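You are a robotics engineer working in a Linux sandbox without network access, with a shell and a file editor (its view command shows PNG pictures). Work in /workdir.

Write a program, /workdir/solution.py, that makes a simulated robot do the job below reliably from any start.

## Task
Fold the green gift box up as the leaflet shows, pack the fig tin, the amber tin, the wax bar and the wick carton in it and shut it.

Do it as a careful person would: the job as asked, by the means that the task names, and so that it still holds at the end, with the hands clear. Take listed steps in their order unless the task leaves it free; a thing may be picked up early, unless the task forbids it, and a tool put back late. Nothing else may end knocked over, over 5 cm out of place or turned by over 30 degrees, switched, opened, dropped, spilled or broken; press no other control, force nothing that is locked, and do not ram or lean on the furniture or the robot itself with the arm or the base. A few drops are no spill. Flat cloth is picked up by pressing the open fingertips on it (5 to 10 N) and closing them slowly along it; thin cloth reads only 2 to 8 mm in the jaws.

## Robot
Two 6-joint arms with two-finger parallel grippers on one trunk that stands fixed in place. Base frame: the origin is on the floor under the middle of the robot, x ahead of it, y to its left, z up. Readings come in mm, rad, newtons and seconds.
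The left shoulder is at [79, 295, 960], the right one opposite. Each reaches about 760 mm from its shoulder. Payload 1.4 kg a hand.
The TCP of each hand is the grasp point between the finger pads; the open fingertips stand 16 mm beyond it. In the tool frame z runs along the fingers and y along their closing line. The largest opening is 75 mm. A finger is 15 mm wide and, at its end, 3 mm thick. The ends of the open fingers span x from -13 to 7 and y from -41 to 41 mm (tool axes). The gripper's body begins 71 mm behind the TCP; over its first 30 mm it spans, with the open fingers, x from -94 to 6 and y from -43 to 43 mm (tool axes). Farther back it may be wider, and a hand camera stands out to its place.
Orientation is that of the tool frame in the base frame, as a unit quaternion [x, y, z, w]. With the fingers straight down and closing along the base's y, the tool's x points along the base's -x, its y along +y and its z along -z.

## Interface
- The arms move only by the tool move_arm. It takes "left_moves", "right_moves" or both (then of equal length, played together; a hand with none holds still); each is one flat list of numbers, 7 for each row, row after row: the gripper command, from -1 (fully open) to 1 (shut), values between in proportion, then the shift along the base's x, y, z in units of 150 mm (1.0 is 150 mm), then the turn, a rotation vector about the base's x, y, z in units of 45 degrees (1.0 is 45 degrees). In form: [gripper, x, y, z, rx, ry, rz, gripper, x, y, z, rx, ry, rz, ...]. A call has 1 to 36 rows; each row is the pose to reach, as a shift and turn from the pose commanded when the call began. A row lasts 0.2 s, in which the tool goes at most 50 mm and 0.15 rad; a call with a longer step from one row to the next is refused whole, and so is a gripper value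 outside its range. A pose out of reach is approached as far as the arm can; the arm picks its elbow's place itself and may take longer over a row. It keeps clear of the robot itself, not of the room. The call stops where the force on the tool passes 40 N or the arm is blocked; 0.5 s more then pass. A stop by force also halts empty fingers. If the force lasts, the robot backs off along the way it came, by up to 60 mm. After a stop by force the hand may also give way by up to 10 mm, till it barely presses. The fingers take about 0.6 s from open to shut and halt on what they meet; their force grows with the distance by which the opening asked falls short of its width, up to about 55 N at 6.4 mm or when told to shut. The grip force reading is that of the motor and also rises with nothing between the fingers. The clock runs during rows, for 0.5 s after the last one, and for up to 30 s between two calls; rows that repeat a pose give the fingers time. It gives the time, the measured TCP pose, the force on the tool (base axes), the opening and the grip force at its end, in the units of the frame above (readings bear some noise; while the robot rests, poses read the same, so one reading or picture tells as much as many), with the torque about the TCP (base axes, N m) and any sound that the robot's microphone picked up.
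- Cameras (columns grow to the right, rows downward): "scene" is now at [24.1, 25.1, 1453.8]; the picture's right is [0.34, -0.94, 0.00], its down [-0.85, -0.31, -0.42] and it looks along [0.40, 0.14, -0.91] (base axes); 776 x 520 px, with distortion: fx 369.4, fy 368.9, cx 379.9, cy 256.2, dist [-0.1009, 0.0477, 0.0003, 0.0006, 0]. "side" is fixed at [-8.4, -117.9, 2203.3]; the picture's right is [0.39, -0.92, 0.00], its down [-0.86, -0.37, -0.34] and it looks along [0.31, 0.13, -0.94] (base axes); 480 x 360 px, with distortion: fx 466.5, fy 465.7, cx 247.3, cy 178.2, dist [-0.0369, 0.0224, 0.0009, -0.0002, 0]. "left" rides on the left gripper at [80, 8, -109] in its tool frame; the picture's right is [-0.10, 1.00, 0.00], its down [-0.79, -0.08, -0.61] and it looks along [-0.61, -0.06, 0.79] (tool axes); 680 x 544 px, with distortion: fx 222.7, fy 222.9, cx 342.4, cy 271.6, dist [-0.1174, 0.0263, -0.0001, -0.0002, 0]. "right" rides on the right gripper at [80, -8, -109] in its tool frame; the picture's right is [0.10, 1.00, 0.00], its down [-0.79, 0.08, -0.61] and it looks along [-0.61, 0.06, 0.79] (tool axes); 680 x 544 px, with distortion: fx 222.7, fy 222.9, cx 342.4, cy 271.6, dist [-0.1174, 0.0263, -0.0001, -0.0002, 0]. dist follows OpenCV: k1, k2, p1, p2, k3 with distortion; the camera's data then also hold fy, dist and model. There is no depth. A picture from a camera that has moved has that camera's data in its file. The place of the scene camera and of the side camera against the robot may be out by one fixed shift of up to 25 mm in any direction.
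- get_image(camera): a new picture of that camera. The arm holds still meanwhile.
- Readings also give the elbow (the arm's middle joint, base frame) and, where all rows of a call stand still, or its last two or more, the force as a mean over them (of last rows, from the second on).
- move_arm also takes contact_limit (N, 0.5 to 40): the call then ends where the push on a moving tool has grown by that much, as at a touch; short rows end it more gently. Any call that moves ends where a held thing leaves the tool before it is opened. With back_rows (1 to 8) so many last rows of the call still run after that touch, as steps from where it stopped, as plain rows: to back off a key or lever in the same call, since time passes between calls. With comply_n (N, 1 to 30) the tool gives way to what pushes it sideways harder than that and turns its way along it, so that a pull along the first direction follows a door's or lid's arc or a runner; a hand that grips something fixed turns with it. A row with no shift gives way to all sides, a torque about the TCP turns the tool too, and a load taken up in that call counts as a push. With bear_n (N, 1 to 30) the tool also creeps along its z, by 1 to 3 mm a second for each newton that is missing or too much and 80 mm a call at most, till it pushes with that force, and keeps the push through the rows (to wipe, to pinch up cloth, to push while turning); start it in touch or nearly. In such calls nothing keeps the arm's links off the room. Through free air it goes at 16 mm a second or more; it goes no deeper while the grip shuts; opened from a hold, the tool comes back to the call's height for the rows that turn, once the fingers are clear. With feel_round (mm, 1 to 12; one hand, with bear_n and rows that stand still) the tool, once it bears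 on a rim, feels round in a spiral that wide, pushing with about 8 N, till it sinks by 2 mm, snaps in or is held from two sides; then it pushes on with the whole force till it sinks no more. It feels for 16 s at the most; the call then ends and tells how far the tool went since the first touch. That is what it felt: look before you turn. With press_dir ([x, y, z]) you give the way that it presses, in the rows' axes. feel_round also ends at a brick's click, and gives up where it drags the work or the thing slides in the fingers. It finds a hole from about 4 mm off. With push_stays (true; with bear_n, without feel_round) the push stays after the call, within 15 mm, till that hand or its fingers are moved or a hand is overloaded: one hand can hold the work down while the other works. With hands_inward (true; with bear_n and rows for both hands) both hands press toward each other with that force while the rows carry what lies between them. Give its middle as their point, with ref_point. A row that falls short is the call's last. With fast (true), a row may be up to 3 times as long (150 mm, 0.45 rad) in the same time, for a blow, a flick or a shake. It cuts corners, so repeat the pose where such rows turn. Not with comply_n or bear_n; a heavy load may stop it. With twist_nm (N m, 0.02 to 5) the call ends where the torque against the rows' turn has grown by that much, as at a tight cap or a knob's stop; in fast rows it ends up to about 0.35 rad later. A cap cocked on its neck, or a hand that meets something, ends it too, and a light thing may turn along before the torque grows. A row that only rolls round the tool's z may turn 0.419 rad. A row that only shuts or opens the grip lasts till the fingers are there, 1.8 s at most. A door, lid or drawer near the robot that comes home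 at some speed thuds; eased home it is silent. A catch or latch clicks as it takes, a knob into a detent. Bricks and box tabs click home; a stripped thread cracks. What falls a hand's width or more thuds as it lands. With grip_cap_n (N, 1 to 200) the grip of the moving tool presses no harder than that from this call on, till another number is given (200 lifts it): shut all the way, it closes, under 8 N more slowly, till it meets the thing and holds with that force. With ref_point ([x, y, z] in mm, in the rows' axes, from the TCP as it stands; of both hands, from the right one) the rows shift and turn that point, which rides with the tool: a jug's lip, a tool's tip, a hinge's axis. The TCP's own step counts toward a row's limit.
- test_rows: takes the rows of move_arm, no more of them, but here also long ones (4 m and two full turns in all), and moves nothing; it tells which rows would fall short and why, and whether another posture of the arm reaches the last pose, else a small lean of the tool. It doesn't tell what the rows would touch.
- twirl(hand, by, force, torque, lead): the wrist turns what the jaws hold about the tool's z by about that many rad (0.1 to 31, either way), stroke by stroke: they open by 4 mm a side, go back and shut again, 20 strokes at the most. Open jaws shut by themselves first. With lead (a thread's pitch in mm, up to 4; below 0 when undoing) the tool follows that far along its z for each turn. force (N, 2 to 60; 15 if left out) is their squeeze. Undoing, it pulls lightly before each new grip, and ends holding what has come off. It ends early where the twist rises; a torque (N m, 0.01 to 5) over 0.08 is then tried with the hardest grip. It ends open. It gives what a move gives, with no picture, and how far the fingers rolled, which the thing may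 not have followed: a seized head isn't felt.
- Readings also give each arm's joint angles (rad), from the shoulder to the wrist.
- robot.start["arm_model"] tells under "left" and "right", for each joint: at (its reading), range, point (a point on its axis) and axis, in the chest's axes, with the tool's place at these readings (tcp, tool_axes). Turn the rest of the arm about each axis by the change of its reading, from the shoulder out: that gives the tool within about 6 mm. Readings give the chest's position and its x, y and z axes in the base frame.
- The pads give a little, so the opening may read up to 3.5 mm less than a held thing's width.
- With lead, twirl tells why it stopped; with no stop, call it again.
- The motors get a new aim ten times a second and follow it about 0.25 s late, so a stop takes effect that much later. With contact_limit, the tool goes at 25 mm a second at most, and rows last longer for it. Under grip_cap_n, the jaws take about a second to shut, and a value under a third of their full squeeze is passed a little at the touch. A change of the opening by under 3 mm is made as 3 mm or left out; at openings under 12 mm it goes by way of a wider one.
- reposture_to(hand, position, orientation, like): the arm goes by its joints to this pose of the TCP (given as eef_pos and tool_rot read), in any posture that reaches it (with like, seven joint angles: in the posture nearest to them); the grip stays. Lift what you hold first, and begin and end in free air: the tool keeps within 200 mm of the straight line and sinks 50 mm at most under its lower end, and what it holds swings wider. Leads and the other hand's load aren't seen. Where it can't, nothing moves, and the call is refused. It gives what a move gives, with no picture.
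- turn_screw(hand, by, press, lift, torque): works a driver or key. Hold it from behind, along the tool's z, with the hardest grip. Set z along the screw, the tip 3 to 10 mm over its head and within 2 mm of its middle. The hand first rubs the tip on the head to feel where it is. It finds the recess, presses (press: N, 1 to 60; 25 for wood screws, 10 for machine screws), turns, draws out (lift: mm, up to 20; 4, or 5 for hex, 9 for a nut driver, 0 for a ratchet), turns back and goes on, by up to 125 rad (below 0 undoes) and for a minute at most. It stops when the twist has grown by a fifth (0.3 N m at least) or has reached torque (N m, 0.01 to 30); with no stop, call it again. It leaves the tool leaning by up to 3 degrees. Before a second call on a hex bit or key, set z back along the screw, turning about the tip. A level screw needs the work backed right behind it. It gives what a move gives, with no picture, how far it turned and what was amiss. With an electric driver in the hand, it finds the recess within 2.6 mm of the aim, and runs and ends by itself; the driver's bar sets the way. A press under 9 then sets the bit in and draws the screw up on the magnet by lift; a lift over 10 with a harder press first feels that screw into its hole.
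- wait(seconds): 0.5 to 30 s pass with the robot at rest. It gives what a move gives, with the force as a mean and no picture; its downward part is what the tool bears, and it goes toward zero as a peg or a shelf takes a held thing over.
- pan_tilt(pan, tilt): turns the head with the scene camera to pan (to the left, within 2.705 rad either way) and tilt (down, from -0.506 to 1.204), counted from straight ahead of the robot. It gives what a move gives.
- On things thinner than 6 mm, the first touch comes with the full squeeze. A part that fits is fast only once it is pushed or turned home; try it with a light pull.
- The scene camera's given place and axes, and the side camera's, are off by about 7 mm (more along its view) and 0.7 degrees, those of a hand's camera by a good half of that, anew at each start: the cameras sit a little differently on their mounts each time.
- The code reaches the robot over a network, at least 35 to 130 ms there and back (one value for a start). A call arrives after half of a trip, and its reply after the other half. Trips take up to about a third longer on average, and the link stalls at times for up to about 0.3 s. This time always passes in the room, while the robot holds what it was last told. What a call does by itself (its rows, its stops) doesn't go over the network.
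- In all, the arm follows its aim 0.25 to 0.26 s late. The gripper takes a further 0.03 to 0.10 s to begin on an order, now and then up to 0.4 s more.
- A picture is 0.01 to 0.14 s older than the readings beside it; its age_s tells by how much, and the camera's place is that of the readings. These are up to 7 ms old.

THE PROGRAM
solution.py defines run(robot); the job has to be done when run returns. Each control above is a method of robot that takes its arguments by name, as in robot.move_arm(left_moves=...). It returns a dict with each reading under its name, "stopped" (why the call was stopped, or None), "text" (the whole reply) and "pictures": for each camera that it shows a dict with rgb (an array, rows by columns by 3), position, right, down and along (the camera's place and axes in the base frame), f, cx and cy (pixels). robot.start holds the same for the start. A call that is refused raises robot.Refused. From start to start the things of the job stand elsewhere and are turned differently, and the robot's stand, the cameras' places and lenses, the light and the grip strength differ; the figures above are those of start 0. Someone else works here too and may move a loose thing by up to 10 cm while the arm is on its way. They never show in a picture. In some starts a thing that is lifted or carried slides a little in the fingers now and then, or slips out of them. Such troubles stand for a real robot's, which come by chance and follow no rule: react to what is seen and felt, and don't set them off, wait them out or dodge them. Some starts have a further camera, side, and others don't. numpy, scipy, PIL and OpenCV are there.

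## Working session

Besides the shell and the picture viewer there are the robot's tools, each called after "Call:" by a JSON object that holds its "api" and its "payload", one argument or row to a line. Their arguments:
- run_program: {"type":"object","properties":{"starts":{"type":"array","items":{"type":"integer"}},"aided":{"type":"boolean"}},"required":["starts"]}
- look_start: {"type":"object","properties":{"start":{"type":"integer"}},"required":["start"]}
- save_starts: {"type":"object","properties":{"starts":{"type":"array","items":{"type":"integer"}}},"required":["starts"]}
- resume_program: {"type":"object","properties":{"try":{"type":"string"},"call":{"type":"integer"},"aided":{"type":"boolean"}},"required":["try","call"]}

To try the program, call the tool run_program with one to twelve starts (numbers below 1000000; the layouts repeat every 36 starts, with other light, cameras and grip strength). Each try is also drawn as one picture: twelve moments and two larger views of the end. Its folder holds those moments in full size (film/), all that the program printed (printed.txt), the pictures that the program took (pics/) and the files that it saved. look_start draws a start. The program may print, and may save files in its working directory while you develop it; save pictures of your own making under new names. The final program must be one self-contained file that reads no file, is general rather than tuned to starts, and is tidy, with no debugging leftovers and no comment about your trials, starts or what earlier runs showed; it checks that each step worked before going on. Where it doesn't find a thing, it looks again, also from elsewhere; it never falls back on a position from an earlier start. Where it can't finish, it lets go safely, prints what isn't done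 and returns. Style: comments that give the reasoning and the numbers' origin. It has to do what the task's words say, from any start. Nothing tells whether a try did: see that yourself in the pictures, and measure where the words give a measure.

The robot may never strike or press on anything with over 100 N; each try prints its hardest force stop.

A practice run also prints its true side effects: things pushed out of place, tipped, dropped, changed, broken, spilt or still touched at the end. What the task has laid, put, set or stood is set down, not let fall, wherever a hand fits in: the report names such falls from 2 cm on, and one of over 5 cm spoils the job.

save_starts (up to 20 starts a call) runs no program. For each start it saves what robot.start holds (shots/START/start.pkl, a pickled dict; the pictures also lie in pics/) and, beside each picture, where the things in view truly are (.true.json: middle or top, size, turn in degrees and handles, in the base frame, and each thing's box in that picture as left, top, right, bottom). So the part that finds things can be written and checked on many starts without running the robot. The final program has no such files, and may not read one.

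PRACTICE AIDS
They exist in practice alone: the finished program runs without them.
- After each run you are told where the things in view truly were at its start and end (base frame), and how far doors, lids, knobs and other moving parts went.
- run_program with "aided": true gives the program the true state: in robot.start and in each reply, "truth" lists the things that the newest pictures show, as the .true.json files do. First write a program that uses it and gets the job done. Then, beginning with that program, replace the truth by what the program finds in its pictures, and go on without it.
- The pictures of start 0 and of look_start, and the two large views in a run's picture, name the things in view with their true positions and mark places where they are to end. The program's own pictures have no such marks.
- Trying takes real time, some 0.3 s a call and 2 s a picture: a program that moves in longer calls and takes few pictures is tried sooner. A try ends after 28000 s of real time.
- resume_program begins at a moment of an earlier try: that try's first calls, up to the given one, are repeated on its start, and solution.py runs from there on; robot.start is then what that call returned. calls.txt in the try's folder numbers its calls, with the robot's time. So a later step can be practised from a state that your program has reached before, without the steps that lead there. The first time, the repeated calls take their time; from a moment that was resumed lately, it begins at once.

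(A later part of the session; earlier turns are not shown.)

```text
truly, at the end (base frame, mm): green gift box middle [276.0, 93.0, 741.0], turned -95.0 degrees; fig tin middle [503.0, -169.0, 749.0], turned 94.0 degrees; green gift box inside top [278.0, 93.0, 743.0], turned -95.0 degrees; amber tin middle [552.0, -250.0, 749.0], turned 151.0 degrees; wax bar middle [245.0, 374.0, 749.0], turned 104.0 degrees; wick carton middle [389.0, 442.0, 749.0], turned 21.0 degrees; green gift box left back ear middle [368.0, 188.0, 765.0], turned to -37.8 degrees (shut 90.0, open 0.0); green gift box left side middle [283.0, 179.0, 766.0], turned to 89.5 degrees (shut 90.0, open 0.0); green gift box left lid wing middle [462.0, 178.0, 741.0], turned to 0.0 degrees (shut 90.0, open 0.0); green gift box back wall middle [366.0, 86.0, 741.0], turned to 0.0 degrees (shut 90.0, open 0.0); green gift box left front ear middle [199.0, 204.0, 765.0], turned to -37.8 degrees (shut 90.0, open 0.0); green gift box lid middle [451.0, 78.0, 741.0], turned to -0.0 degrees (shut 90.0, open 0.0); green gift box front wall middle [186.0, 100.0, 741.0], turned to -0.0 degrees (shut 90.0, open 0.0); green gift box right lid wing middle [446.0, -22.0, 741.0], turned to 0.0 degrees (shut 90.0, open 0.0); green gift box lid flap middle [532.0, 72.0, 741.0], turned to -0.0 degrees (shut 90.0, open 0.0); green gift box wall top middle [159.0, 103.0, 741.0], turned to -0.0 degrees (shut 90.0, open 0.0)
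truly, parts that move: green gift box right side turns from 90 (shut) to 0 (open) degrees: 0 at the start, 0 to 0 on the way, 0 at the end; green gift box right back ear turns from 90 (shut) to 0 (open) degrees: 0 at the start, 0 to 0 on the way, 0 at the end; green gift box right front ear turns from 90 (shut) to 0 (open) degrees: -0 at the start, -0 to -0 on the way, 0 at the end; green gift box left side turns from 90 (shut) to 0 (open) degrees: 0 at the start, 0 to 161.1 on the way, 89.5 at the end; green gift box left back ear turns from 90 (shut) to 0 (open) degrees: 0 at the start, -76.1 to 0 on the way, -37.8 at the end; green gift box left front ear turns from 90 (shut) to 0 (open) degrees: -0 at the start, -76.1 to -0 on the way, -37.8 at the end; green gift box back wall turns from 90 (shut) to 0 (open) degrees: -0 at the start, -0 to -0 on the way, 0 at the end; green gift box front wall turns from 90 (shut) to 0 (open) degrees: -0 at the start, -0 to -0 on the way, -0 at the end

start 70: the program ran to its end; ended at 1104 s after 535 calls; force stops 1, the hardest at 52 N; side effects: none; picture: runs/124_start70/film.png
truly, at the start (base frame, mm): green gift box middle [458.0, -110.0, 741.0], turned -166.0 degrees; fig tin middle [257.0, -336.0, 749.0], turned 17.0 degrees; green gift box inside top [459.0, -112.0, 742.0], turned -166.0 degrees; amber tin middle [258.0, -132.0, 749.0], turned 160.0 degrees; wax bar middle [351.0, 177.0, 749.0], turned -89.0 degrees; wick carton middle [291.0, 57.0, 749.0], turned -150.0 degrees; green gift box right back ear middle [373.0, -224.0, 741.0], turned to 0.0 degrees (shut 90.0, open 0.0); green gift box right side middle [351.0, -137.0, 741.0], turned to -0.0 degrees (shut 90.0, open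 0.0); green gift box right lid wing middle [404.0, -308.0, 741.0], turned to 0.0 degrees (shut 90.0, open 0.0); green gift box back wall middle [480.0, -198.0, 741.0], turned to -0.0 degrees (shut 90.0, open 0.0); green gift box right front ear middle [329.0, -48.0, 741.0], turned to -0.0 degrees (shut 90.0, open 0.0); green gift box lid middle [501.0, -281.0, 741.0], turned to -0.0 degrees (shut 90.0, open 0.0); green gift box inner wall middle [423.0, 29.0, 741.0], turned to -0.0 degrees (shut 90.0, open 0.0); green gift box wall top middle [430.0, 3.0, 741.0], turned to -0.0 degrees (shut 90.0, open 0.0); green gift box front wall middle [436.0, -23.0, 741.0], turned to -0.0 degrees (shut 90.0, open 0.0); green gift box lid flap middle [521.0, -359.0, 741.0], turned to 0.0 degrees (shut 90.0, open 0.0)
truly, at the end (base frame, mm): green gift box middle [341.0, 22.0, 741.0], turned -179.0 degrees; fig tin middle [299.0, 43.0, 752.0], turned 28.0 degrees; green gift box inside top [341.0, 20.0, 742.0], turned -179.0 degrees; amber tin middle [300.0, -13.0, 752.0], turned 26.0 degrees; wax bar middle [388.0, 23.0, 751.0], turned 90.0 degrees; wick carton middle [346.0, 21.0, 751.0], turned 90.0 degrees; green gift box wall top middle [340.0, 85.0, 790.0], turned to 87.9 degrees (shut 90.0, open 0.0); green gift box front wall middle [340.0, 87.0, 766.0], turned to 89.4 degrees (shut 90.0, open 0.0); green gift box inner wall middle [340.0, 81.0, 766.0], turned to 91.2 degrees (shut 90.0, open 0.0); green gift box lid flap middle [340.0, 77.0, 765.0], turned to 85.3 degrees (shut 90.0, open 0.0); green gift box left front ear middle [397.0, 85.0, 766.0], turned to 89.6 degrees (shut 90.0, open 0.0); green gift box right front ear middle [283.0, 84.0, 765.0], turned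 to 89.6 degrees (shut 90.0, open 0.0); green gift box back wall middle [342.0, -45.0, 766.0], turned to 87.7 degrees (shut 90.0, open 0.0); green gift box left back ear middle [402.0, -40.0, 765.0], turned to 90.4 degrees (shut 90.0, open 0.0); green gift box right back ear middle [283.0, -42.0, 765.0], turned to 89.9 degrees (shut 90.0, open 0.0); green gift box lid middle [341.0, 15.0, 787.0], turned to 94.5 degrees (shut 90.0, open 0.0)
truly, parts that move: green gift box right back ear turns from 90 (shut) to 0 (open) degrees: 0 at the start, 0 to 168 on the way, 89.9 at the end; green gift box right side turns from 90 (shut) to 0 (open) degrees: -0 at the start, -0 to 117.5 on the way, 90.5 at the end; green gift box right lid wing turns from 90 (shut) to 0 (open) degrees: 0 at the start, 0 to 172 on the way, 94.6 at the end; green gift box back wall turns from 90 (shut) to 0 (open) degrees: -0 at the start, -0.5 to 90.6 on the way, 87.7 at the end; green gift box right front ear turns from 90 (shut) to 0 (open) degrees: -0 at the start, -0 to 164.8 on the way, 89.6 at the end; green gift box lid turns from 90 (shut) to 0 (open) degrees: -0 at the start, -0.1 to 94.5 on the way, 94.5 at the end; green gift box inner wall turns from 90 (shut) to 0 (open) degrees: -0 at the start, -0 to 108 on the way, 91.2 at the end; green gift box wall top turns from 90 (shut) to 0 (open) degrees: -0 at the start, -0 to 99.3 on the way, 87.9 at the end
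fold the right side: the right side lies too flat for a finger to get under it
fold the right side: the right side lies too flat for a finger to get under it
fold the right side: the right side lies too flat for a finger to get under it
fold the right side: the right side lies too flat for a finger to get under it
fold the right side: stopped in row 2 (right hand): the force on the tool passed its limit at 52 N (the readings are from after the stop); the commanded pose is now the measured one
fold the left side: the box is not as expected

start 71: the program ran to its end; ended at 805 s after 414 calls; force stops 0; side effects: none; picture: runs/124_start71/film.png
truly, at the start (base frame, mm): green gift box middle [454.0, 89.0, 741.0], turned -120.0 degrees; fig tin middle [407.0, -217.0, 749.0], turned -63.0 degrees; green gift box inside top [455.0, 88.0, 742.0], turned -120.0 degrees; amber tin middle [541.0, -212.0, 749.0], turned 147.0 degrees; wax bar middle [539.0, 276.0, 749.0], turned -49.0 degrees; wick carton middle [439.0, 425.0, 749.0], turned 30.0 degrees; green gift box left front ear middle [429.0, 230.0, 741.0], turned to -0.0 degrees (shut 90.0, open 0.0); green gift box inner wall middle [329.0, 161.0, 741.0], turned to -0.0 degrees (shut 90.0, open 0.0); green gift box wall top middle [352.0, 147.0, 741.0], turned to -0.0 degrees (shut 90.0, open 0.0); green gift box front wall middle [376.0, 134.0, 741.0], turned to -0.0 degrees (shut 90.0, open 0.0); green gift box left side middle [509.0, 185.0, 741.0], turned to -0.0 degrees (shut 90.0, open 0.0); green gift box right front ear middle [319.0, 39.0, 741.0], turned to -0.0 degrees (shut 90.0, open 0.0); green gift box right side middle [398.0, -7.0, 741.0], turned to -0.0 degrees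 (shut 90.0, open 0.0); green gift box left back ear middle [586.0, 140.0, 741.0], turned to 0.0 degrees (shut 90.0, open 0.0); green gift box right back ear middle [476.0, -51.0, 741.0], turned to 0.0 degrees (shut 90.0, open 0.0); green gift box back wall middle [532.0, 44.0, 741.0], turned to -0.0 degrees (shut 90.0, open 0.0)
truly, at the end (base frame, mm): green gift box middle [357.0, 21.0, 741.0], turned -166.0 degrees; fig tin middle [311.0, 34.0, 752.0], turned 25.0 degrees; green gift box inside top [358.0, 20.0, 742.0], turned -166.0 degrees; amber tin middle [325.0, -18.0, 752.0], turned -115.0 degrees; wax bar middle [403.0, 35.0, 751.0], turned -76.0 degrees; wick carton middle [362.0, 23.0, 751.0], turned -76.0 degrees; green gift box wall top middle [342.0, 83.0, 790.0], turned to 87.1 degrees (shut 90.0, open 0.0); green gift box left front ear middle [397.0, 97.0, 766.0], turned to 89.6 degrees (shut 90.0, open 0.0); green gift box front wall middle [341.0, 85.0, 766.0], turned to 89.4 degrees (shut 90.0, open 0.0); green gift box inner wall middle [343.0, 79.0, 766.0], turned to 92.1 degrees (shut 90.0, open 0.0); green gift box lid flap middle [344.0, 75.0, 765.0], turned to 85.5 degrees (shut 90.0, open 0.0); green gift box right front ear middle [287.0, 68.0, 765.0], turned to 89.6 degrees (shut 90.0, open 0.0); green gift box right back ear middle [315.0, -54.0, 765.0], turned to 89.9 degrees (shut 90.0, open 0.0); green gift box back wall middle [374.0, -43.0, 766.0], turned to 87.6 degrees (shut 90.0, open 0.0); green gift box lid middle [359.0, 15.0, 788.0], turned to 94.3 degrees (shut 90.0, open 0.0); green gift box left side middle [441.0, 43.0, 766.0], turned to 89.6 degrees (shut 90.0, open 0.0)
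truly, parts that move: green gift box left front ear turns from 90 (shut) to 0 (open) degrees: -0 at the start, -27.7 to 168.6 on the way, 89.6 at the end; green gift box inner wall turns from 90 (shut) to 0 (open) degrees: -0 at the start, -0 to 101.9 on the way, 92.1 at the end; green gift box wall top turns from 90 (shut) to 0 (open) degrees: -0 at the start, -0 to 95.9 on the way, 87.1 at the end; green gift box front wall turns from 90 (shut) to 0 (open) degrees: -0 at the start, -0.5 to 90.7 on the way, 89.4 at the end; green gift box left side turns from 90 (shut) to 0 (open) degrees: -0 at the start, -0 to 147.5 on the way, 89.6 at the end; green gift box right front ear turns from 90 (shut) to 0 (open) degrees: -0 at the start, -54.7 to 172 on the way, 89.6 at the end; green gift box right side turns from 90 (shut) to 0 (open) degrees: -0 at the start, -0 to 155.5 on the way, 90.1 at the end; green gift box left back ear turns from 90 (shut) to 0 (open) degrees: 0 at the start, -27.6 to 169.1 on the way, 90.2 at the end

start 141: the program ran to its end; ended at 837 s after 446 calls; force stops 0; side effects: none; picture: runs/124_start141/film.png
truly, at the start (base frame, mm): green gift box middle [365.0, 79.0, 741.0], turned -102.0 degrees; fig tin middle [279.0, -136.0, 749.0], turned -155.0 degrees; green gift box inside top [366.0, 79.0, 742.0], turned -102.0 degrees; amber tin middle [416.0, -173.0, 749.0], turned -18.0 degrees; wax bar middle [393.0, 361.0, 749.0], turned -48.0 degrees; wick carton middle [209.0, 342.0, 749.0], turned -98.0 degrees; green gift box right front ear middle [252.0, -10.0, 741.0], turned to -0.0 degrees (shut 90.0, open 0.0); green gift box left front ear middle [298.0, 206.0, 741.0], turned to -0.0 degrees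 (shut 90.0, open 0.0); green gift box right side middle [342.0, -29.0, 741.0], turned to -0.0 degrees (shut 90.0, open 0.0); green gift box left side middle [388.0, 187.0, 741.0], turned to -0.0 degrees (shut 90.0, open 0.0); green gift box front wall middle [277.0, 97.0, 741.0], turned to -0.0 degrees (shut 90.0, open 0.0); green gift box wall top middle [250.0, 103.0, 741.0], turned to -0.0 degrees (shut 90.0, open 0.0); green gift box inner wall middle [224.0, 109.0, 741.0], turned to -0.0 degrees (shut 90.0, open 0.0); green gift box right back ear middle [430.0, -48.0, 741.0], turned to 0.0 degrees (shut 90.0, open 0.0); green gift box left back ear middle [475.0, 168.0, 741.0], turned to 0.0 degrees (shut 90.0, open 0.0); green gift box back wall middle [453.0, 60.0, 741.0], turned to -0.0 degrees (shut 90.0, open 0.0)
truly, at the end (base frame, mm): green gift box middle [310.0, 108.0, 741.0], turned -174.0 degrees; fig tin middle [265.0, 128.0, 752.0], turned -131.0 degrees; green gift box inside top [310.0, 107.0, 742.0], turned -174.0 degrees; amber tin middle [270.0, 73.0, 752.0], turned -56.0 degrees; wax bar middle [358.0, 115.0, 751.0], turned -84.0 degrees; wick carton middle [317.0, 110.0, 751.0], turned 95.0 degrees; green gift box wall top middle [304.0, 171.0, 790.0], turned to 88.1 degrees (shut 90.0, open 0.0); green gift box left front ear middle [361.0, 177.0, 766.0], turned to 89.6 degrees (shut 90.0, open 0.0); green gift box front wall middle [304.0, 174.0, 766.0], turned to 89.4 degrees (shut 90.0, open 0.0); green gift box inner wall middle [304.0, 168.0, 766.0], turned to 91.0 degrees (shut 90.0, open 0.0); green gift box lid flap middle [305.0, 164.0, 765.0], turned to 85.3 degrees (shut 90.0, open 0.0); green gift box left lid wing middle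 [391.0, 113.0, 769.0], turned to 95.8 degrees (shut 90.0, open 0.0); green gift box left side middle [396.0, 117.0, 766.0], turned to 89.6 degrees (shut 90.0, open 0.0); green gift box lid middle [311.0, 102.0, 787.0], turned to 94.5 degrees (shut 90.0, open 0.0); green gift box right front ear middle [247.0, 165.0, 766.0], turned to 89.6 degrees (shut 90.0, open 0.0); green gift box left back ear middle [376.0, 52.0, 765.0], turned to 90.1 degrees (shut 90.0, open 0.0)
truly, parts that move: green gift box right front ear turns from 90 (shut) to 0 (open) degrees: -0 at the start, -74.6 to 172 on the way, 89.6 at the end; green gift box left front ear turns from 90 (shut) to 0 (open) degrees: -0 at the start, -45.8 to 172 on the way, 89.6 at the end; green gift box right side turns from 90 (shut) to 0 (open) degrees: -0 at the start, -0 to 160.8 on the way, 89.6 at the end; green gift box left side turns from 90 (shut) to 0 (open) degrees: -0 at the start, -0 to 152.9 on the way, 89.6 at the end; green gift box front wall turns from 90 (shut) to 0 (open) degrees: -0 at the start, -0 to 90.6 on the way, 89.4 at the end; green gift box wall top turns from 90 (shut) to 0 (open) degrees: -0 at the start, -0 to 99.1 on the way, 88.1 at the end; green gift box inner wall turns from 90 (shut) to 0 (open) degrees: -0 at the start, -0 to 100.3 on the way, 91 at the end; green gift box right back ear turns from 90 (shut) to 0 (open) degrees: 0 at the start, -74.6 to 171.2 on the way, 90.2 at the end
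put the amber tin aside: stopped in row 15 (right hand): the held thing left the tool; the commanded pose is now the measured one
pack the wick carton: the wick carton is not where it was

start 74: the program ran to its end; ended at 771 s after 406 calls; force stops 0; side effects: none; picture: runs/124_start74/film.png
truly, at the start (base frame, mm): green gift box middle [454.0, -44.0, 741.0], turned -71.0 degrees; fig tin middle [352.0, -303.0, 749.0], turned -64.0 degrees; green gift box inside top [456.0, -43.0, 742.0], turned -71.0 degrees; amber tin middle [723.0, -170.0, 749.0], turned -81.0 degrees; wax bar middle [444.0, 307.0, 749.0], turned 156.0 degrees; wick carton middle [388.0, 174.0, 749.0], turned -46.0 degrees; green gift box inner wall middle [319.0, -91.0, 741.0], turned to -0.0 degrees (shut 90.0, open 0.0); green gift box wall top middle [344.0, -83.0, 741.0], turned to -0.0 degrees (shut 90.0, open 0.0); green gift box front wall middle [369.0, -74.0, 741.0], turned to -0.0 degrees (shut 90.0, open 0.0); green gift box right front ear middle [404.0, -179.0, 741.0], turned to -0.0 degrees (shut 90.0, open 0.0); green gift box left front ear middle [331.0, 30.0, 741.0], turned to -0.0 degrees (shut 90.0, open 0.0); green gift box right side middle [491.0, -148.0, 741.0], turned to -0.0 degrees (shut 90.0, open 0.0); green gift box left side middle [418.0, 60.0, 741.0], turned to -0.0 degrees (shut 90.0, open 0.0); green gift box back wall middle [539.0, -14.0, 741.0], turned to -0.0 degrees (shut 90.0, open 0.0); green gift box right back ear middle [575.0, -119.0, 741.0], turned to 0.0 degrees (shut 90.0, open 0.0); green gift box left back ear middle [502.0, 90.0, 741.0], turned to 0.0 degrees (shut 90.0, open 0.0)
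truly, at the end (base frame, mm): green gift box middle [361.0, 15.0, 741.0], turned -178.0 degrees; fig tin middle [319.0, 43.0, 752.0], turned 28.0 degrees; green gift box inside top [361.0, 14.0, 742.0], turned -178.0 degrees; amber tin middle [320.0, -16.0, 752.0], turned 35.0 degrees; wax bar middle [410.0, 15.0, 751.0], turned 92.0 degrees; wick carton middle [367.0, 16.0, 751.0], turned 93.0 degrees; green gift box wall top middle [359.0, 78.0, 790.0], turned to 88.4 degrees (shut 90.0, open 0.0); green gift box front wall middle [359.0, 81.0, 766.0], turned to 89.4 degrees (shut 90.0, open 0.0); green gift box inner wall middle [359.0, 75.0, 766.0], turned to 90.7 degrees (shut 90.0, open 0.0); green gift box lid flap middle [359.0, 71.0, 768.0], turned to 86.4 degrees (shut 90.0, open 0.0); green gift box left front ear middle [416.0, 80.0, 766.0], turned to 89.6 degrees (shut 90.0, open 0.0); green gift box right front ear middle [302.0, 76.0, 766.0], turned to 89.6 degrees (shut 90.0, open 0.0); green gift box back wall middle [364.0, -51.0, 766.0], turned to 87.6 degrees (shut 90.0, open 0.0); green gift box right back ear middle [304.0, -50.0, 766.0], turned to 89.5 degrees (shut 90.0, open 0.0); green gift box left back ear middle [423.0, -45.0, 766.0], turned to 89.9 degrees (shut 90.0, open 0.0); green gift box lid middle [361.0, 9.0, 789.0], turned to 93.3 degrees (shut 90.0, open 0.0)
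truly, parts that move: green gift box inner wall turns from 90 (shut) to 0 (open) degrees: -0 at the start, -0 to 98.9 on the way, 90.7 at the end; green gift box wall top turns from 90 (shut) to 0 (open) degrees: -0 at the start, -0 to 101.3 on the way, 88.4 at the end; green gift box front wall turns from 90 (shut) to 0 (open) degrees: -0 at the start, -0.2 to 90.5 on the way, 89.4 at the end; green gift box right front ear turns from 90 (shut) to 0 (open) degrees: -0 at the start, -25.3 to 164.9 on the way, 89.6 at the end; green gift box left front ear turns from 90 (shut) to 0 (open) degrees: -0 at the start, -75.7 to 171.8 on the way, 89.6 at the end; green gift box right side turns from 90 (shut) to 0 (open) degrees: -0 at the start, -0 to 146.7 on the way, 89.5 at the end; green gift box left side turns from 90 (shut) to 0 (open) degrees: -0 at the start, -0 to 161 on the way, 89.5 at the end; green gift box back wall turns from 90 (shut) to 0 (open) degrees: -0 at the start, -0.2 to 90.6 on the way, 87.6 at the end

start 75: the program ran to its end; ended at 785 s after 403 calls; force stops 0; side effects: none; picture: runs/124_start75/film.png
truly, at the start (base frame, mm): green gift box middle [465.0, -108.0, 741.0], turned -93.0 degrees; fig tin middle [721.0, -292.0, 749.0], turned -63.0 degrees; green gift box inside top [467.0, -108.0, 742.0], turned -93.0 degrees; amber tin middle [493.0, -373.0, 749.0], turned 46.0 degrees; wax bar middle [359.0, 144.0, 749.0], turned 155.0 degrees; wick carton middle [522.0, 118.0, 749.0], turned 65.0 degrees; slat thirty of the second blind middle [212.0, 555.0, 944.0], turned to 0.0 degrees (shut -45.0, open 35.0); slat twenty-nine of the second blind middle [212.0, 555.0, 989.0], turned to 0.0 degrees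 (shut -45.0, open 35.0); slat thirty-one of the second blind middle [212.0, 555.0, 899.0], turned to 0.0 degrees (shut -45.0, open 35.0); slat twenty-eight of the second blind middle [212.0, 555.0, 1035.0], turned to 0.0 degrees (shut -45.0, open 35.0); slat thirty-two of the second blind middle [212.0, 555.0, 854.0], turned to 0.0 degrees (shut -45.0, open 35.0); slat twenty-seven of the second blind middle [212.0, 555.0, 1080.0], turned to 0.0 degrees (shut -45.0, open 35.0); slat thirty-three of the second blind middle [212.0, 555.0, 809.0], turned to 0.0 degrees (shut -45.0, open 35.0); slat thirty-four of the second blind middle [212.0, 555.0, 763.0], turned to 0.0 degrees (shut -45.0, open 35.0); green gift box right front ear middle [367.0, -213.0, 741.0], turned to -0.0 degrees (shut 90.0, open 0.0); green gift box right side middle [459.0, -218.0, 741.0], turned to -0.0 degrees (shut 90.0, open 0.0)
truly, at the end (base frame, mm): green gift box middle [359.0, 25.0, 741.0], turned -177.0 degrees; fig tin middle [315.0, 49.0, 752.0], turned 11.0 degrees; green gift box inside top [359.0, 23.0, 742.0], turned -177.0 degrees; amber tin middle [317.0, -9.0, 752.0], turned 138.0 degrees; wax bar middle [407.0, 28.0, 751.0], turned 93.0 degrees; wick carton middle [365.0, 26.0, 751.0], turned -87.0 degrees; green gift box wall top middle [355.0, 88.0, 790.0], turned to 88.7 degrees (shut 90.0, open 0.0); green gift box front wall middle [355.0, 90.0, 766.0], turned to 89.4 degrees (shut 90.0, open 0.0); green gift box inner wall middle [356.0, 84.0, 766.0], turned to 90.4 degrees (shut 90.0, open 0.0); green gift box lid flap middle [356.0, 80.0, 765.0], turned to 85.0 degrees (shut 90.0, open 0.0); green gift box left front ear middle [413.0, 90.0, 766.0], turned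 to 89.6 degrees (shut 90.0, open 0.0); green gift box right front ear middle [298.0, 85.0, 766.0], turned to 89.6 degrees (shut 90.0, open 0.0); green gift box back wall middle [362.0, -42.0, 766.0], turned to 87.6 degrees (shut 90.0, open 0.0); green gift box right back ear middle [302.0, -41.0, 765.0], turned to 89.4 degrees (shut 90.0, open 0.0); green gift box left back ear middle [421.0, -35.0, 765.0], turned to 89.4 degrees (shut 90.0, open 0.0); green gift box lid middle [359.0, 18.0, 787.0], turned to 94.7 degrees (shut 90.0, open 0.0)
truly, parts that move: slat thirty of the second blind turns from -45 (shut) to 35 (open) degrees: 0 at the start, 0 to 0 on the way, 0 at the end; slat twenty-nine of the second blind turns from -45 (shut) to 35 (open) degrees: 0 at the start, 0 to 0 on the way, 0 at the end; slat thirty-one of the second blind turns from -45 (shut) to 35 (open) degrees: 0 at the start, 0 to 0 on the way, 0 at the end; slat twenty-eight of the second blind turns from -45 (shut) to 35 (open) degrees: 0 at the start, 0 to 0 on the way, 0 at the end; slat thirty-two of the second blind turns from -45 (shut) to 35 (open) degrees: 0 at the start, 0 to 0 on the way, 0 at the end; slat twenty-seven of the second blind turns from -45 (shut) to 35 (open) degrees: 0 at the start, 0 to 0 on the way, 0 at the end; slat thirty-three of the second blind turns from -45 (shut) to 35 (open) degrees: 0 at the start, 0 to 0 on the way, 0 at the end; slat thirty-four of the second blind turns from -45 (shut) to 35 (open) degrees: 0 at the start, 0 to 0 on the way, 0 at the end

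start 76: the program ran to its end; ended at 718 s after 378 calls; force stops 0; side effects: none; picture: runs/124_start76/film.png
truly, at the start (base frame, mm): green gift box middle [315.0, -25.0, 741.0], turned -67.0 degrees; fig tin middle [580.0, -297.0, 749.0], turned -171.0 degrees; green gift box inside top [316.0, -25.0, 742.0], turned -67.0 degrees; amber tin middle [396.0, -219.0, 749.0], turned -125.0 degrees; wax bar middle [302.0, 232.0, 749.0], turned 153.0 degrees; wick carton middle [486.0, 304.0, 749.0], turned 164.0 degrees; green gift box left back ear middle [355.0, 111.0, 741.0], turned to 0.0 degrees (shut 90.0, open 0.0); green gift box left side middle [272.0, 77.0, 741.0], turned to 0.0 degrees (shut 90.0, open 0.0); green gift box left lid wing middle [441.0, 136.0, 741.0], turned to 0.0 degrees (shut 90.0, open 0.0); green gift box left front ear middle [188.0, 41.0, 741.0], turned to -0.0 degrees (shut 90.0, open 0.0); green gift box back wall middle [398.0, 9.0, 741.0], turned to -0.0 degrees (shut 90.0, open 0.0); kettle switch middle [457.0, -787.0, 838.0], turned to 0.0 degrees (shut 0.0, open 14.0); green gift box lid middle [477.0, 42.0, 741.0], turned to -0.0 degrees (shut 90.0, open 0.0); kettle lid middle [555.0, -735.0, 1015.0], turned to -0.0 degrees (shut 0.0, open 82.0); green gift box front wall middle [232.0, -60.0, 741.0], turned to -0.0 degrees (shut 90.0, open 0.0); kettle middle [554.0, -763.0, 914.0], turned -90.0 degrees
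truly, at the end (base frame, mm): green gift box middle [346.0, 20.0, 741.0], turned -179.0 degrees; fig tin middle [304.0, 43.0, 752.0], turned -80.0 degrees; green gift box inside top [346.0, 18.0, 742.0], turned -179.0 degrees; amber tin middle [305.0, -13.0, 752.0], turned -39.0 degrees; wax bar middle [393.0, 20.0, 751.0], turned 91.0 degrees; wick carton middle [351.0, 19.0, 751.0], turned 91.0 degrees; green gift box wall top middle [345.0, 83.0, 790.0], turned to 87.6 degrees (shut 90.0, open 0.0); green gift box front wall middle [345.0, 85.0, 766.0], turned to 89.4 degrees (shut 90.0, open 0.0); green gift box inner wall middle [345.0, 79.0, 766.0], turned to 91.6 degrees (shut 90.0, open 0.0); green gift box left front ear middle [402.0, 83.0, 766.0], turned to 89.6 degrees (shut 90.0, open 0.0); green gift box lid flap middle [345.0, 75.0, 765.0], turned to 85.4 degrees (shut 90.0, open 0.0); green gift box right front ear middle [288.0, 81.0, 766.0], turned to 89.6 degrees (shut 90.0, open 0.0); green gift box back wall middle [348.0, -47.0, 766.0], turned to 87.7 degrees (shut 90.0, open 0.0); green gift box left back ear middle [407.0, -42.0, 765.0], turned to 90.3 degrees (shut 90.0, open 0.0); green gift box right back ear middle [288.0, -44.0, 766.0], turned to 90.6 degrees (shut 90.0, open 0.0); green gift box lid middle [346.0, 13.0, 788.0], turned to 94.4 degrees (shut 90.0, open 0.0)
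truly, parts that move: green gift box left back ear turns from 90 (shut) to 0 (open) degrees: 0 at the start, -73.9 to 170.6 on the way, 90.3 at the end; green gift box left side turns from 90 (shut) to 0 (open) degrees: 0 at the start, 0 to 160.5 on the way, 89.1 at the end; green gift box left lid wing turns from 90 (shut) to 0 (open) degrees: 0 at the start, 0 to 172 on the way, 95.4 at the end; green gift box left front ear turns from 90 (shut) to 0 (open) degrees: -0 at the start, -74 to 172 on the way, 89.6 at the end; green gift box back wall turns from 90 (shut) to 0 (open) degrees: -0 at the start, -0.1 to 90.6 on the way, 87.7 at the end; kettle switch turns from 0 (shut) to 14 (open) degrees: 0 at the start, 0 to 0 on the way, 0 at the end; green gift box lid turns from 90 (shut) to 0 (open) degrees: -0 at the start, -0.6 to 94.4 on the way, 94.4 at the end; kettle lid turns from 0 (shut) to 82 (open) degrees: -0 at the start, -0 to -0 on the way, -0 at the end

start 77: the program ran to its end; ended at 825 s after 438 calls; force stops 2, the hardest at 40 N; side effects: none; picture: runs/124_start77/film.png
truly, at the start (base frame, mm): green gift box middle [393.0, 10.0, 741.0], turned -87.0 degrees; fig tin middle [394.0, -256.0, 749.0], turned -8.0 degrees; green gift box inside top [394.0, 10.0, 742.0], turned -87.0 degrees; amber tin middle [289.0, -238.0, 749.0], turned 72.0 degrees; wax bar middle [336.0, 375.0, 749.0], turned -24.0 degrees; wick carton middle [324.0, 214.0, 749.0], turned -25.0 degrees; green gift box left side middle [387.0, 120.0, 741.0], turned to -0.0 degrees (shut 90.0, open 0.0); green gift box left front ear middle [295.0, 115.0, 741.0], turned to -0.0 degrees (shut 90.0, open 0.0); green gift box left back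 ear middle [476.0, 125.0, 741.0], turned to 0.0 degrees (shut 90.0, open 0.0); green gift box right front ear middle [307.0, -106.0, 741.0], turned to -0.0 degrees (shut 90.0, open 0.0); green gift box front wall middle [303.0, 5.0, 741.0], turned to -0.0 degrees (shut 90.0, open 0.0); green gift box wall top middle [276.0, 3.0, 741.0], turned to -0.0 degrees (shut 90.0, open 0.0); green gift box inner wall middle [249.0, 2.0, 741.0], turned to -0.0 degrees (shut 90.0, open 0.0); green gift box back wall middle [483.0, 14.0, 741.0], turned to -0.0 degrees (shut 90.0, open 0.0); green gift box right side middle [399.0, -101.0, 741.0], turned to -0.0 degrees (shut 90.0, open 0.0); green gift box left lid wing middle [566.0, 120.0, 741.0], turned to 0.0 degrees (shut 90.0, open 0.0)
truly, at the end (base frame, mm): green gift box middle [358.0, 50.0, 741.0], turned -177.0 degrees; fig tin middle [315.0, 74.0, 752.0], turned -22.0 degrees; green gift box inside top [359.0, 49.0, 742.0], turned -177.0 degrees; amber tin middle [318.0, 15.0, 752.0], turned -116.0 degrees; wax bar middle [409.0, 53.0, 751.0], turned -89.0 degrees; wick carton middle [364.0, 53.0, 751.0], turned -87.0 degrees; green gift box wall top middle [355.0, 113.0, 790.0], turned to 87.1 degrees (shut 90.0, open 0.0); green gift box front wall middle [355.0, 116.0, 766.0], turned to 89.4 degrees (shut 90.0, open 0.0); green gift box inner wall middle [355.0, 110.0, 766.0], turned to 92.1 degrees (shut 90.0, open 0.0); green gift box lid flap middle [355.0, 106.0, 768.0], turned to 86.6 degrees (shut 90.0, open 0.0); green gift box left front ear middle [412.0, 116.0, 766.0], turned to 89.6 degrees (shut 90.0, open 0.0); green gift box right front ear middle [298.0, 110.0, 765.0], turned to 89.6 degrees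 (shut 90.0, open 0.0); green gift box lid middle [359.0, 44.0, 789.0], turned to 93.2 degrees (shut 90.0, open 0.0); green gift box left lid wing middle [439.0, 51.0, 771.0], turned to 95.4 degrees (shut 90.0, open 0.0); green gift box left side middle [445.0, 55.0, 766.0], turned to 89.8 degrees (shut 90.0, open 0.0); green gift box back wall middle [362.0, -16.0, 766.0], turned to 87.5 degrees (shut 90.0, open 0.0)
truly, parts that move: green gift box left side turns from 90 (shut) to 0 (open) degrees: -0 at the start, -0 to 161.3 on the way, 89.8 at the end; green gift box left front ear turns from 90 (shut) to 0 (open) degrees: -0 at the start, -76.9 to 172 on the way, 89.6 at the end; green gift box left back ear turns from 90 (shut) to 0 (open) degrees: 0 at the start, -76.9 to 172 on the way, 89.5 at the end; green gift box right front ear turns from 90 (shut) to 0 (open) degrees: -0 at the start, -29.6 to 171.5 on the way, 89.6 at the end; green gift box front wall turns from 90 (shut) to 0 (open) degrees: -0 at the start, -0 to 90.6 on the way, 89.4 at the end; green gift box wall top turns from 90 (shut) to 0 (open) degrees: -0 at the start, -0 to 100.6 on the way, 87.1 at the end; green gift box inner wall turns from 90 (shut) to 0 (open) degrees: -0 at the start, -0 to 109.4 on the way, 92.1 at the end; green gift box back wall turns from 90 (shut) to 0 (open) degrees: -0 at the start, -0.1 to 90.6 on the way, 87.5 at the end
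fold the left side: stopped in row 6 (left hand): the force on the tool passed its limit at 40 N (the readings are from after the stop); the commanded pose is now the measured one
fold the left side: stopped in row 8 (left hand): the force on the tool passed its limit at 40 N (the readings are from after the stop); the commanded pose is now the measured one
pack the wax bar: stopped in row 7 (left hand): the held thing left the tool; the commanded pose is now the measured one
pack the wick carton: the wick carton is not where it was

start 78: the program ran to its end; ended at 732 s after 387 calls; force stops 0; side effects: none; picture: runs/124_start78/film.png
truly, at the start (base frame, mm): green gift box middle [452.0, 56.0, 741.0], turned -96.0 degrees; fig tin middle [293.0, -136.0, 749.0], turned -91.0 degrees; green gift box inside top [453.0, 56.0, 742.0], turned -96.0 degrees; amber tin middle [443.0, -251.0, 749.0], turned -137.0 degrees; wax bar middle [427.0, 352.0, 749.0], turned -59.0 degrees; wick carton middle [290.0, 281.0, 749.0], turned 99.0 degrees; green gift box right front ear middle [349.0, -44.0, 741.0], turned to -0.0 degrees (shut 90.0, open 0.0); green gift box right side middle [440.0, -54.0, 741.0], turned to -0.0 degrees (shut 90.0, open 0.0); green gift box left front ear middle [372.0, 175.0, 741.0], turned to -0.0 degrees (shut 90.0, open 0.0); green gift box inner wall middle [309.0, 71.0, 741.0], turned to -0.0 degrees (shut 90.0, open 0.0); green gift box wall top middle [335.0, 68.0, 741.0], turned to -0.0 degrees (shut 90.0, open 0.0); green gift box front wall middle [362.0, 65.0, 741.0], turned to -0.0 degrees (shut 90.0, open 0.0); green gift box right back ear middle [529.0, -63.0, 741.0], turned to 0.0 degrees (shut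 90.0, open 0.0); green gift box left side middle [463.0, 166.0, 741.0], turned to -0.0 degrees (shut 90.0, open 0.0); green gift box back wall middle [541.0, 47.0, 741.0], turned to -0.0 degrees (shut 90.0, open 0.0); green gift box left back ear middle [552.0, 156.0, 741.0], turned to 0.0 degrees (shut 90.0, open 0.0)
truly, at the end (base frame, mm): green gift box middle [320.0, 46.0, 741.0], turned -171.0 degrees; fig tin middle [275.0, 62.0, 752.0], turned 20.0 degrees; green gift box inside top [320.0, 45.0, 742.0], turned -171.0 degrees; amber tin middle [283.0, 6.0, 752.0], turned -144.0 degrees; wax bar middle [367.0, 55.0, 751.0], turned -81.0 degrees; wick carton middle [327.0, 47.0, 751.0], turned 99.0 degrees; green gift box wall top middle [310.0, 109.0, 790.0], turned to 88.2 degrees (shut 90.0, open 0.0); green gift box left front ear middle [367.0, 117.0, 766.0], turned to 89.6 degrees (shut 90.0, open 0.0); green gift box front wall middle [310.0, 111.0, 766.0], turned to 89.4 degrees (shut 90.0, open 0.0); green gift box inner wall middle [311.0, 105.0, 766.0], turned to 90.9 degrees (shut 90.0, open 0.0); green gift box lid flap middle [311.0, 101.0, 767.0], turned to 85.9 degrees (shut 90.0, open 0.0); green gift box right front ear middle [254.0, 100.0, 766.0], turned to 89.6 degrees (shut 90.0, open 0.0); green gift box lid middle [321.0, 40.0, 788.0], turned to 93.8 degrees (shut 90.0, open 0.0); green gift box left side middle [405.0, 60.0, 766.0], turned to 89.5 degrees (shut 90.0, open 0.0); green gift box left lid wing middle [400.0, 55.0, 770.0], turned to 96.2 degrees (shut 90.0, open 0.0); green gift box back wall middle [330.0, -19.0, 766.0], turned to 87.6 degrees (shut 90.0, open 0.0)
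truly, parts that move: green gift box right front ear turns from 90 (shut) to 0 (open) degrees: -0 at the start, -72.9 to 172 on the way, 89.6 at the end; green gift box right side turns from 90 (shut) to 0 (open) degrees: -0 at the start, -0 to 160.3 on the way, 89.5 at the end; green gift box left front ear turns from 90 (shut) to 0 (open) degrees: -0 at the start, -28.1 to 172 on the way, 89.6 at the end; green gift box inner wall turns from 90 (shut) to 0 (open) degrees: -0 at the start, -0 to 99 on the way, 90.9 at the end; green gift box wall top turns from 90 (shut) to 0 (open) degrees: -0 at the start, -0 to 99.6 on the way, 88.2 at the end; green gift box front wall turns from 90 (shut) to 0 (open) degrees: -0 at the start, -0 to 90.6 on the way, 89.4 at the end; green gift box right back ear turns from 90 (shut) to 0 (open) degrees: 0 at the start, -72.8 to 170.4 on the way, 89.5 at the end; green gift box left side turns from 90 (shut) to 0 (open) degrees: -0 at the start, -0 to 148.5 on the way, 89.5 at the end

start 79: the program ran to its end; ended at 716 s after 383 calls; force stops 0; side effects: none; picture: runs/124_start79/film.png
truly, at the start (base frame, mm): green gift box middle [319.0, 57.0, 741.0], turned -84.0 degrees; fig tin middle [292.0, -195.0, 749.0], turned 154.0 degrees; green gift box inside top [321.0, 57.0, 742.0], turned -84.0 degrees; amber tin middle [441.0, -216.0, 749.0], turned 28.0 degrees; wax bar middle [503.0, 298.0, 749.0], turned 22.0 degrees; wick carton middle [368.0, 387.0, 749.0], turned 40.0 degrees; green gift box right front ear middle [238.0, -62.0, 741.0], turned to -0.0 degrees (shut 90.0, open 0.0); green gift box right side middle [330.0, -53.0, 741.0], turned to 0.0 degrees (shut 90.0, open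 0.0); green gift box left side middle [308.0, 167.0, 741.0], turned to 0.0 degrees (shut 90.0, open 0.0); green gift box front wall middle [230.0, 48.0, 741.0], turned to -0.0 degrees (shut 90.0, open 0.0); green gift box left back ear middle [397.0, 176.0, 741.0], turned to 0.0 degrees (shut 90.0, open 0.0); green gift box wall top middle [203.0, 46.0, 741.0], turned to -0.0 degrees (shut 90.0, open 0.0); green gift box left front ear middle [217.0, 158.0, 741.0], turned to -0.0 degrees (shut 90.0, open 0.0); green gift box inner wall middle [176.0, 43.0, 741.0], turned to -0.0 degrees (shut 90.0, open 0.0); green gift box right back ear middle [419.0, -44.0, 741.0], turned to 0.0 degrees (shut 90.0, open 0.0); green gift box back wall middle [409.0, 66.0, 741.0], turned to -0.0 degrees (shut 90.0, open 0.0)
truly, at the end (base frame, mm): green gift box middle [349.0, 36.0, 741.0], turned -171.0 degrees; fig tin middle [303.0, 53.0, 752.0], turned -104.0 degrees; green gift box inside top [349.0, 35.0, 742.0], turned -171.0 degrees; amber tin middle [312.0, -1.0, 752.0], turned 110.0 degrees; wax bar middle [396.0, 45.0, 751.0], turned -80.0 degrees; wick carton middle [355.0, 36.0, 751.0], turned -81.0 degrees; green gift box wall top middle [339.0, 98.0, 790.0], turned to 88.1 degrees (shut 90.0, open 0.0); green gift box front wall middle [338.0, 101.0, 766.0], turned to 89.4 degrees (shut 90.0, open 0.0); green gift box left front ear middle [395.0, 107.0, 766.0], turned to 89.6 degrees (shut 90.0, open 0.0); green gift box inner wall middle [339.0, 95.0, 766.0], turned to 91.0 degrees (shut 90.0, open 0.0); green gift box lid flap middle [340.0, 91.0, 765.0], turned to 85.5 degrees (shut 90.0, open 0.0); green gift box back wall middle [359.0, -29.0, 766.0],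 turned to 87.7 degrees (shut 90.0, open 0.0); green gift box right back ear middle [300.0, -35.0, 765.0], turned to 90.8 degrees (shut 90.0, open 0.0); green gift box lid middle [350.0, 30.0, 788.0], turned to 94.3 degrees (shut 90.0, open 0.0); green gift box left back ear middle [418.0, -16.0, 765.0], turned to 90.8 degrees (shut 90.0, open 0.0); green gift box left side middle [434.0, 50.0, 766.0], turned to 89.6 degrees (shut 90.0, open 0.0)
truly, parts that move: green gift box right front ear turns from 90 (shut) to 0 (open) degrees: -0 at the start, -71.1 to 172 on the way, 89.6 at the end; green gift box right side turns from 90 (shut) to 0 (open) degrees: 0 at the start, 0 to 160 on the way, 89.6 at the end; green gift box left side turns from 90 (shut) to 0 (open) degrees: 0 at the start, 0 to 161.5 on the way, 89.6 at the end; green gift box front wall turns from 90 (shut) to 0 (open) degrees: -0 at the start, -0 to 90.6 on the way, 89.4 at the end; green gift box left back ear turns from 90 (shut) to 0 (open) degrees: 0 at the start, -77.6 to 172 on the way, 90.8 at the end; green gift box wall top turns from 90 (shut) to 0 (open) degrees: -0 at the start, -0 to 99.3 on the way, 88.1 at the end; green gift box left front ear turns from 90 (shut) to 0 (open) degrees: -0 at the start, -77.6 to 172 on the way, 89.6 at the end; green gift box inner wall turns from 90 (shut) to 0 (open) degrees: -0 at the start, -0 to 107.5 on the way, 91 at the end
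```

```bash
cd /workdir; ./R 124 600; cat runs/124_start67/printed.txt | tail -20; tail -30 runs/124_start67/log.txt | cut -c1-200
```

```text
== runs/124_start141 END OK
BLOCKED stopped in row 15 (right hand): the held thing left the tool; ; TRY put the amber tin aside 1 call 56; TRY pack the wick carton 1 call 372; BLOCKED the wick carton is not where it was; TRY pack the wick carton 2 call 379; TRY pack the wick carton 3 call 393; 
FINAL fw=89 wt=88 iw=91 bw=88 rw=94 lw=96 l=94 f=85 [-25 -43 11] [31 -43 11] [-2 48 10] [-1 7 10] calls 446 1528s
== runs/124_start145 END OK
BLOCKED the wax bar has to be taken in another way; TRY pack the wax bar 1 call 384; TRY pack the wax bar 2 call 399; 
FINAL lw=95 f=86 l=94 bw=89 rw=92 fw=89 wt=86 iw=93 [-24 -42 11] [29 -44 11] [-3 47 10] [-1 5 10] calls 464 1599s
== runs/124_start181 END Unfinished could not crease the right wing
BLOCKED stopped in row 3 (right hand): the force on the tool passed it; TRY crease the right wing 1 call 343; BLOCKED stopped in row 3 (right hand): the force on the tool passed it; TRY crease the right wing 2 call 363; BLOCKED stopped in row 3 (right hand): the force on the tool passed it; TRY crease the right wing 3 call 383; BLOCKED stopped in row 3 (right hand): the force on the tool passed it; TRY crease the right wing 4 call 403; BLOCKED stopped in row 3 (right hand): the force on the tool passed it; 
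FINAL lw=95 f=55 l=-0 rw=70 bw=21 fw=89 wt=88 iw=92 [290 177 8] [212 188 8] [-397 265 8] [-333 126 8] calls 424 1459s
== runs/124_start67 END Unfinished the box could not be moved to where the hands can work on it
FINAL lbe=-38 lfe=-38 bw=0 fw=-0 rw=0 wt=-0 iw=-0 l=-0 lw=0 f=-0 [249 -241 8] [305 -318 8] [-55 277 8] [82 358 8] calls 70 243s
== runs/124_start70 END OK
BLOCKED the right side lies too flat for a finger to get under it; TRY fold the right side 1 call 50; BLOCKED the right side lies too flat for a finger to get under it; TRY fold the right side 2 call 67; BLOCKED the right side lies too flat for a finger to get under it; TRY fold the right side 3 call 84; BLOCKED the right side lies too flat for a finger to get under it; TRY fold the right side 4 call 101; BLOCKED stopped in row 2 (right hand): the force on the tool passed it; TRY fold the right side 5 call 123; TRY fold the right side 6 call 141; BLOCKED the box is not as expected; TRY fold th
FINAL rw=95 bw=88 l=94 iw=91 wt=88 fw=89 f=85 lw=96 [-22 -42 11] [34 -42 11] [-0 47 10] [1 5 10] calls 535 1901s
== runs/124_start71 END OK
TRY fold the left back ear 1 call 119; TRY crease the right wing 1 call 313; 
FINAL iw=92 wt=87 fw=89 bw=88 lw=96 l=94 rw=99 f=86 [-24 -41 11] [30 -40 11] [-2 48 10] [-1 5 10] calls 414 1436s
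== runs/124_start74 END OK
TRY crease the right wing 1 call 276; TRY crease the right wing 2 call 291; TRY pack the amber tin 1 call 330; 
FINAL iw=91 wt=88 fw=89 bw=88 lw=96 l=93 f=86 rw=102 [-29 -41 11] [30 -42 11] [2 49 10] [-1 6 10] calls 406 1427s
== runs/124_start75 END OK
TRY pack the fig tin 1 call 315; 
FINAL fw=89 wt=89 iw=90 bw=88 lw=96 l=95 rw=93 f=85 [-26 -43 11] [32 -44 11] [-0 48 10] [-1 6 10] calls 403 1437s
== runs/124_start76 END OK
FINAL lw=95 bw=88 l=94 fw=89 wt=88 iw=92 f=85 rw=94 [-24 -42 11] [32 -42 11] [1 47 10] [1 5 10] calls 378 1354s
== runs/124_start77 END OK
BLOCKED stopped in row 6 (left hand): the force on the tool passed its; TRY fold the left side 1 call 40; BLOCKED stopped in row 8 (left hand): the force on the tool passed its; TRY fold the left side 2 call 51; BLOCKED stopped in row 7 (left hand): the held thing left the tool; th; TRY pack the wax bar 1 call 366; BLOCKED the wick carton is not where it was; TRY pack the wick carton 1 call 385; 
FINAL fw=89 wt=87 iw=92 bw=88 lw=95 l=93 f=87 rw=95 [-26 -42 11] [33 -42 11] [-0 51 10] [-3 6 10] calls 438 1542s
== runs/124_start78 END OK
FINAL iw=91 wt=88 fw=89 bw=88 lw=96 l=94 rw=94 f=86 [-23 -42 11] [34 -43 11] [-2 48 10] [0 7 10] calls 387 1349s
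== runs/124_start79 END OK
FINAL fw=89 wt=88 iw=91 bw=88 rw=94 lw=96 l=94 f=86 [-24 -43 11] [31 -42 11] [-2 48 10] [1 6 10] calls 383 1377s
 . 47  l [0 116 26] is [0 116 25] F [1 5 -2] w0.0 g38  ls=45
 . 48  l [0 75 34] is [-1 77 32] F [1 3 1] w0.0 g39  ls=108
 . 49  l [0 66 30] is [-3 68 27] F [-1 3 4] w0.0 g39  ls=126
 . 50  l [0 59 23] is [-3 62 22] F [1 6 6] w0.0 g39  lbe=-5 lfe=-5 ls=138
 . 51  l [-0 54 16] is [-3 60 20] F [0 8 12] w0.0 g38  lbe=-19 lfe=-19 ls=145
 . 52  l [0 52 11] is [-3 57 16] F [0 11 18] w0.0 g39  lbe=-39 lfe=-39 ls=152
 . 53  l [0 52 11] is [-3 56 12] F [1 9 13] w0.0 g38  lbe=-74 lfe=-74 ls=161
 . 54  l [0 52 11] is [-3 55 12] F [1 8 13] w0.0 g38  lbe=-76 lfe=-76
 . 55  l [0 113 27] is [-2 114 27] F [-2 -1 2] w0.0 g39  lbe=-38 lfe=-38 ls=90
 . 56  r [102 -316 115] is [102 -317 116] F [-1 1 -1] w0.0 g41  
 . 57  l [74 133 115] is [73 132 116] F [-4 0 0] w0.0 g38  
   look 58 s  240/245  box [276 96] -4 off [0 3 0] 1.3 ls=92(90) lbe=-33(-38) lfe=-38(-38) 
  => fold the left side True | ls=90 lbe=-38 lfe=-38
TRY put the amber tin aside 0 call 58
 . 59  r [73 -228 55] is [71 -228 52] F [1 0 3] w71.4 g0  
   sight 60 amber tin 0.95 [333 -135 162] off [4 -1] z 749.0 tilt 0
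 . 61  r [71 -227 12] is [69 -228 12] F [-1 -1 2] w71.4 g0  
 . 62  r [71 -227 3] is [68 -227 3] F [-0 -1 1] w71.4 g0  
 . 63  r [71 -227 3] is [68 -228 2] F [-0 -1 2] w48.4 g12  
 . 64  r [305 -317 36] is [304 -318 37] F [-6 -2 -0] w48.4 g12  
 . 65  r [305 -317 14] is [303 -319 14] F [-5 -2 1] w48.4 g12  
 . 66  r [305 -317 3] is [304 -319 4] F [-2 -0 1] w48.4 g12  
 . 67  r [305 -317 4] is [304 -318 4] F [-4 -1 0] w64.4 g0  
 . 68  r [305 -317 70] is [304 -320 66] F [1 -0 -2] w64.4 g0  
   sight 69 amber tin 0.96 [561 -246 115] off [9 1] z 749.0 tilt 0
  => put the amber tin aside True | ls=90 lbe=-38 lfe=-38
TRY fold the right side 0 call 69
END Unfinished the box could not be moved to where the hands can work on it

FINAL rs=0 rbe=0 rfe=0 ls=90 lbe=-38 lfe=-38 bw=0 fw=-0 rw=0 wt=-0 iw=-0 l=-0 lw=0 f=-0 [249 -241 8] [305 -318 8] [-55 277 8] [82 358 8] calls 70 243s
```

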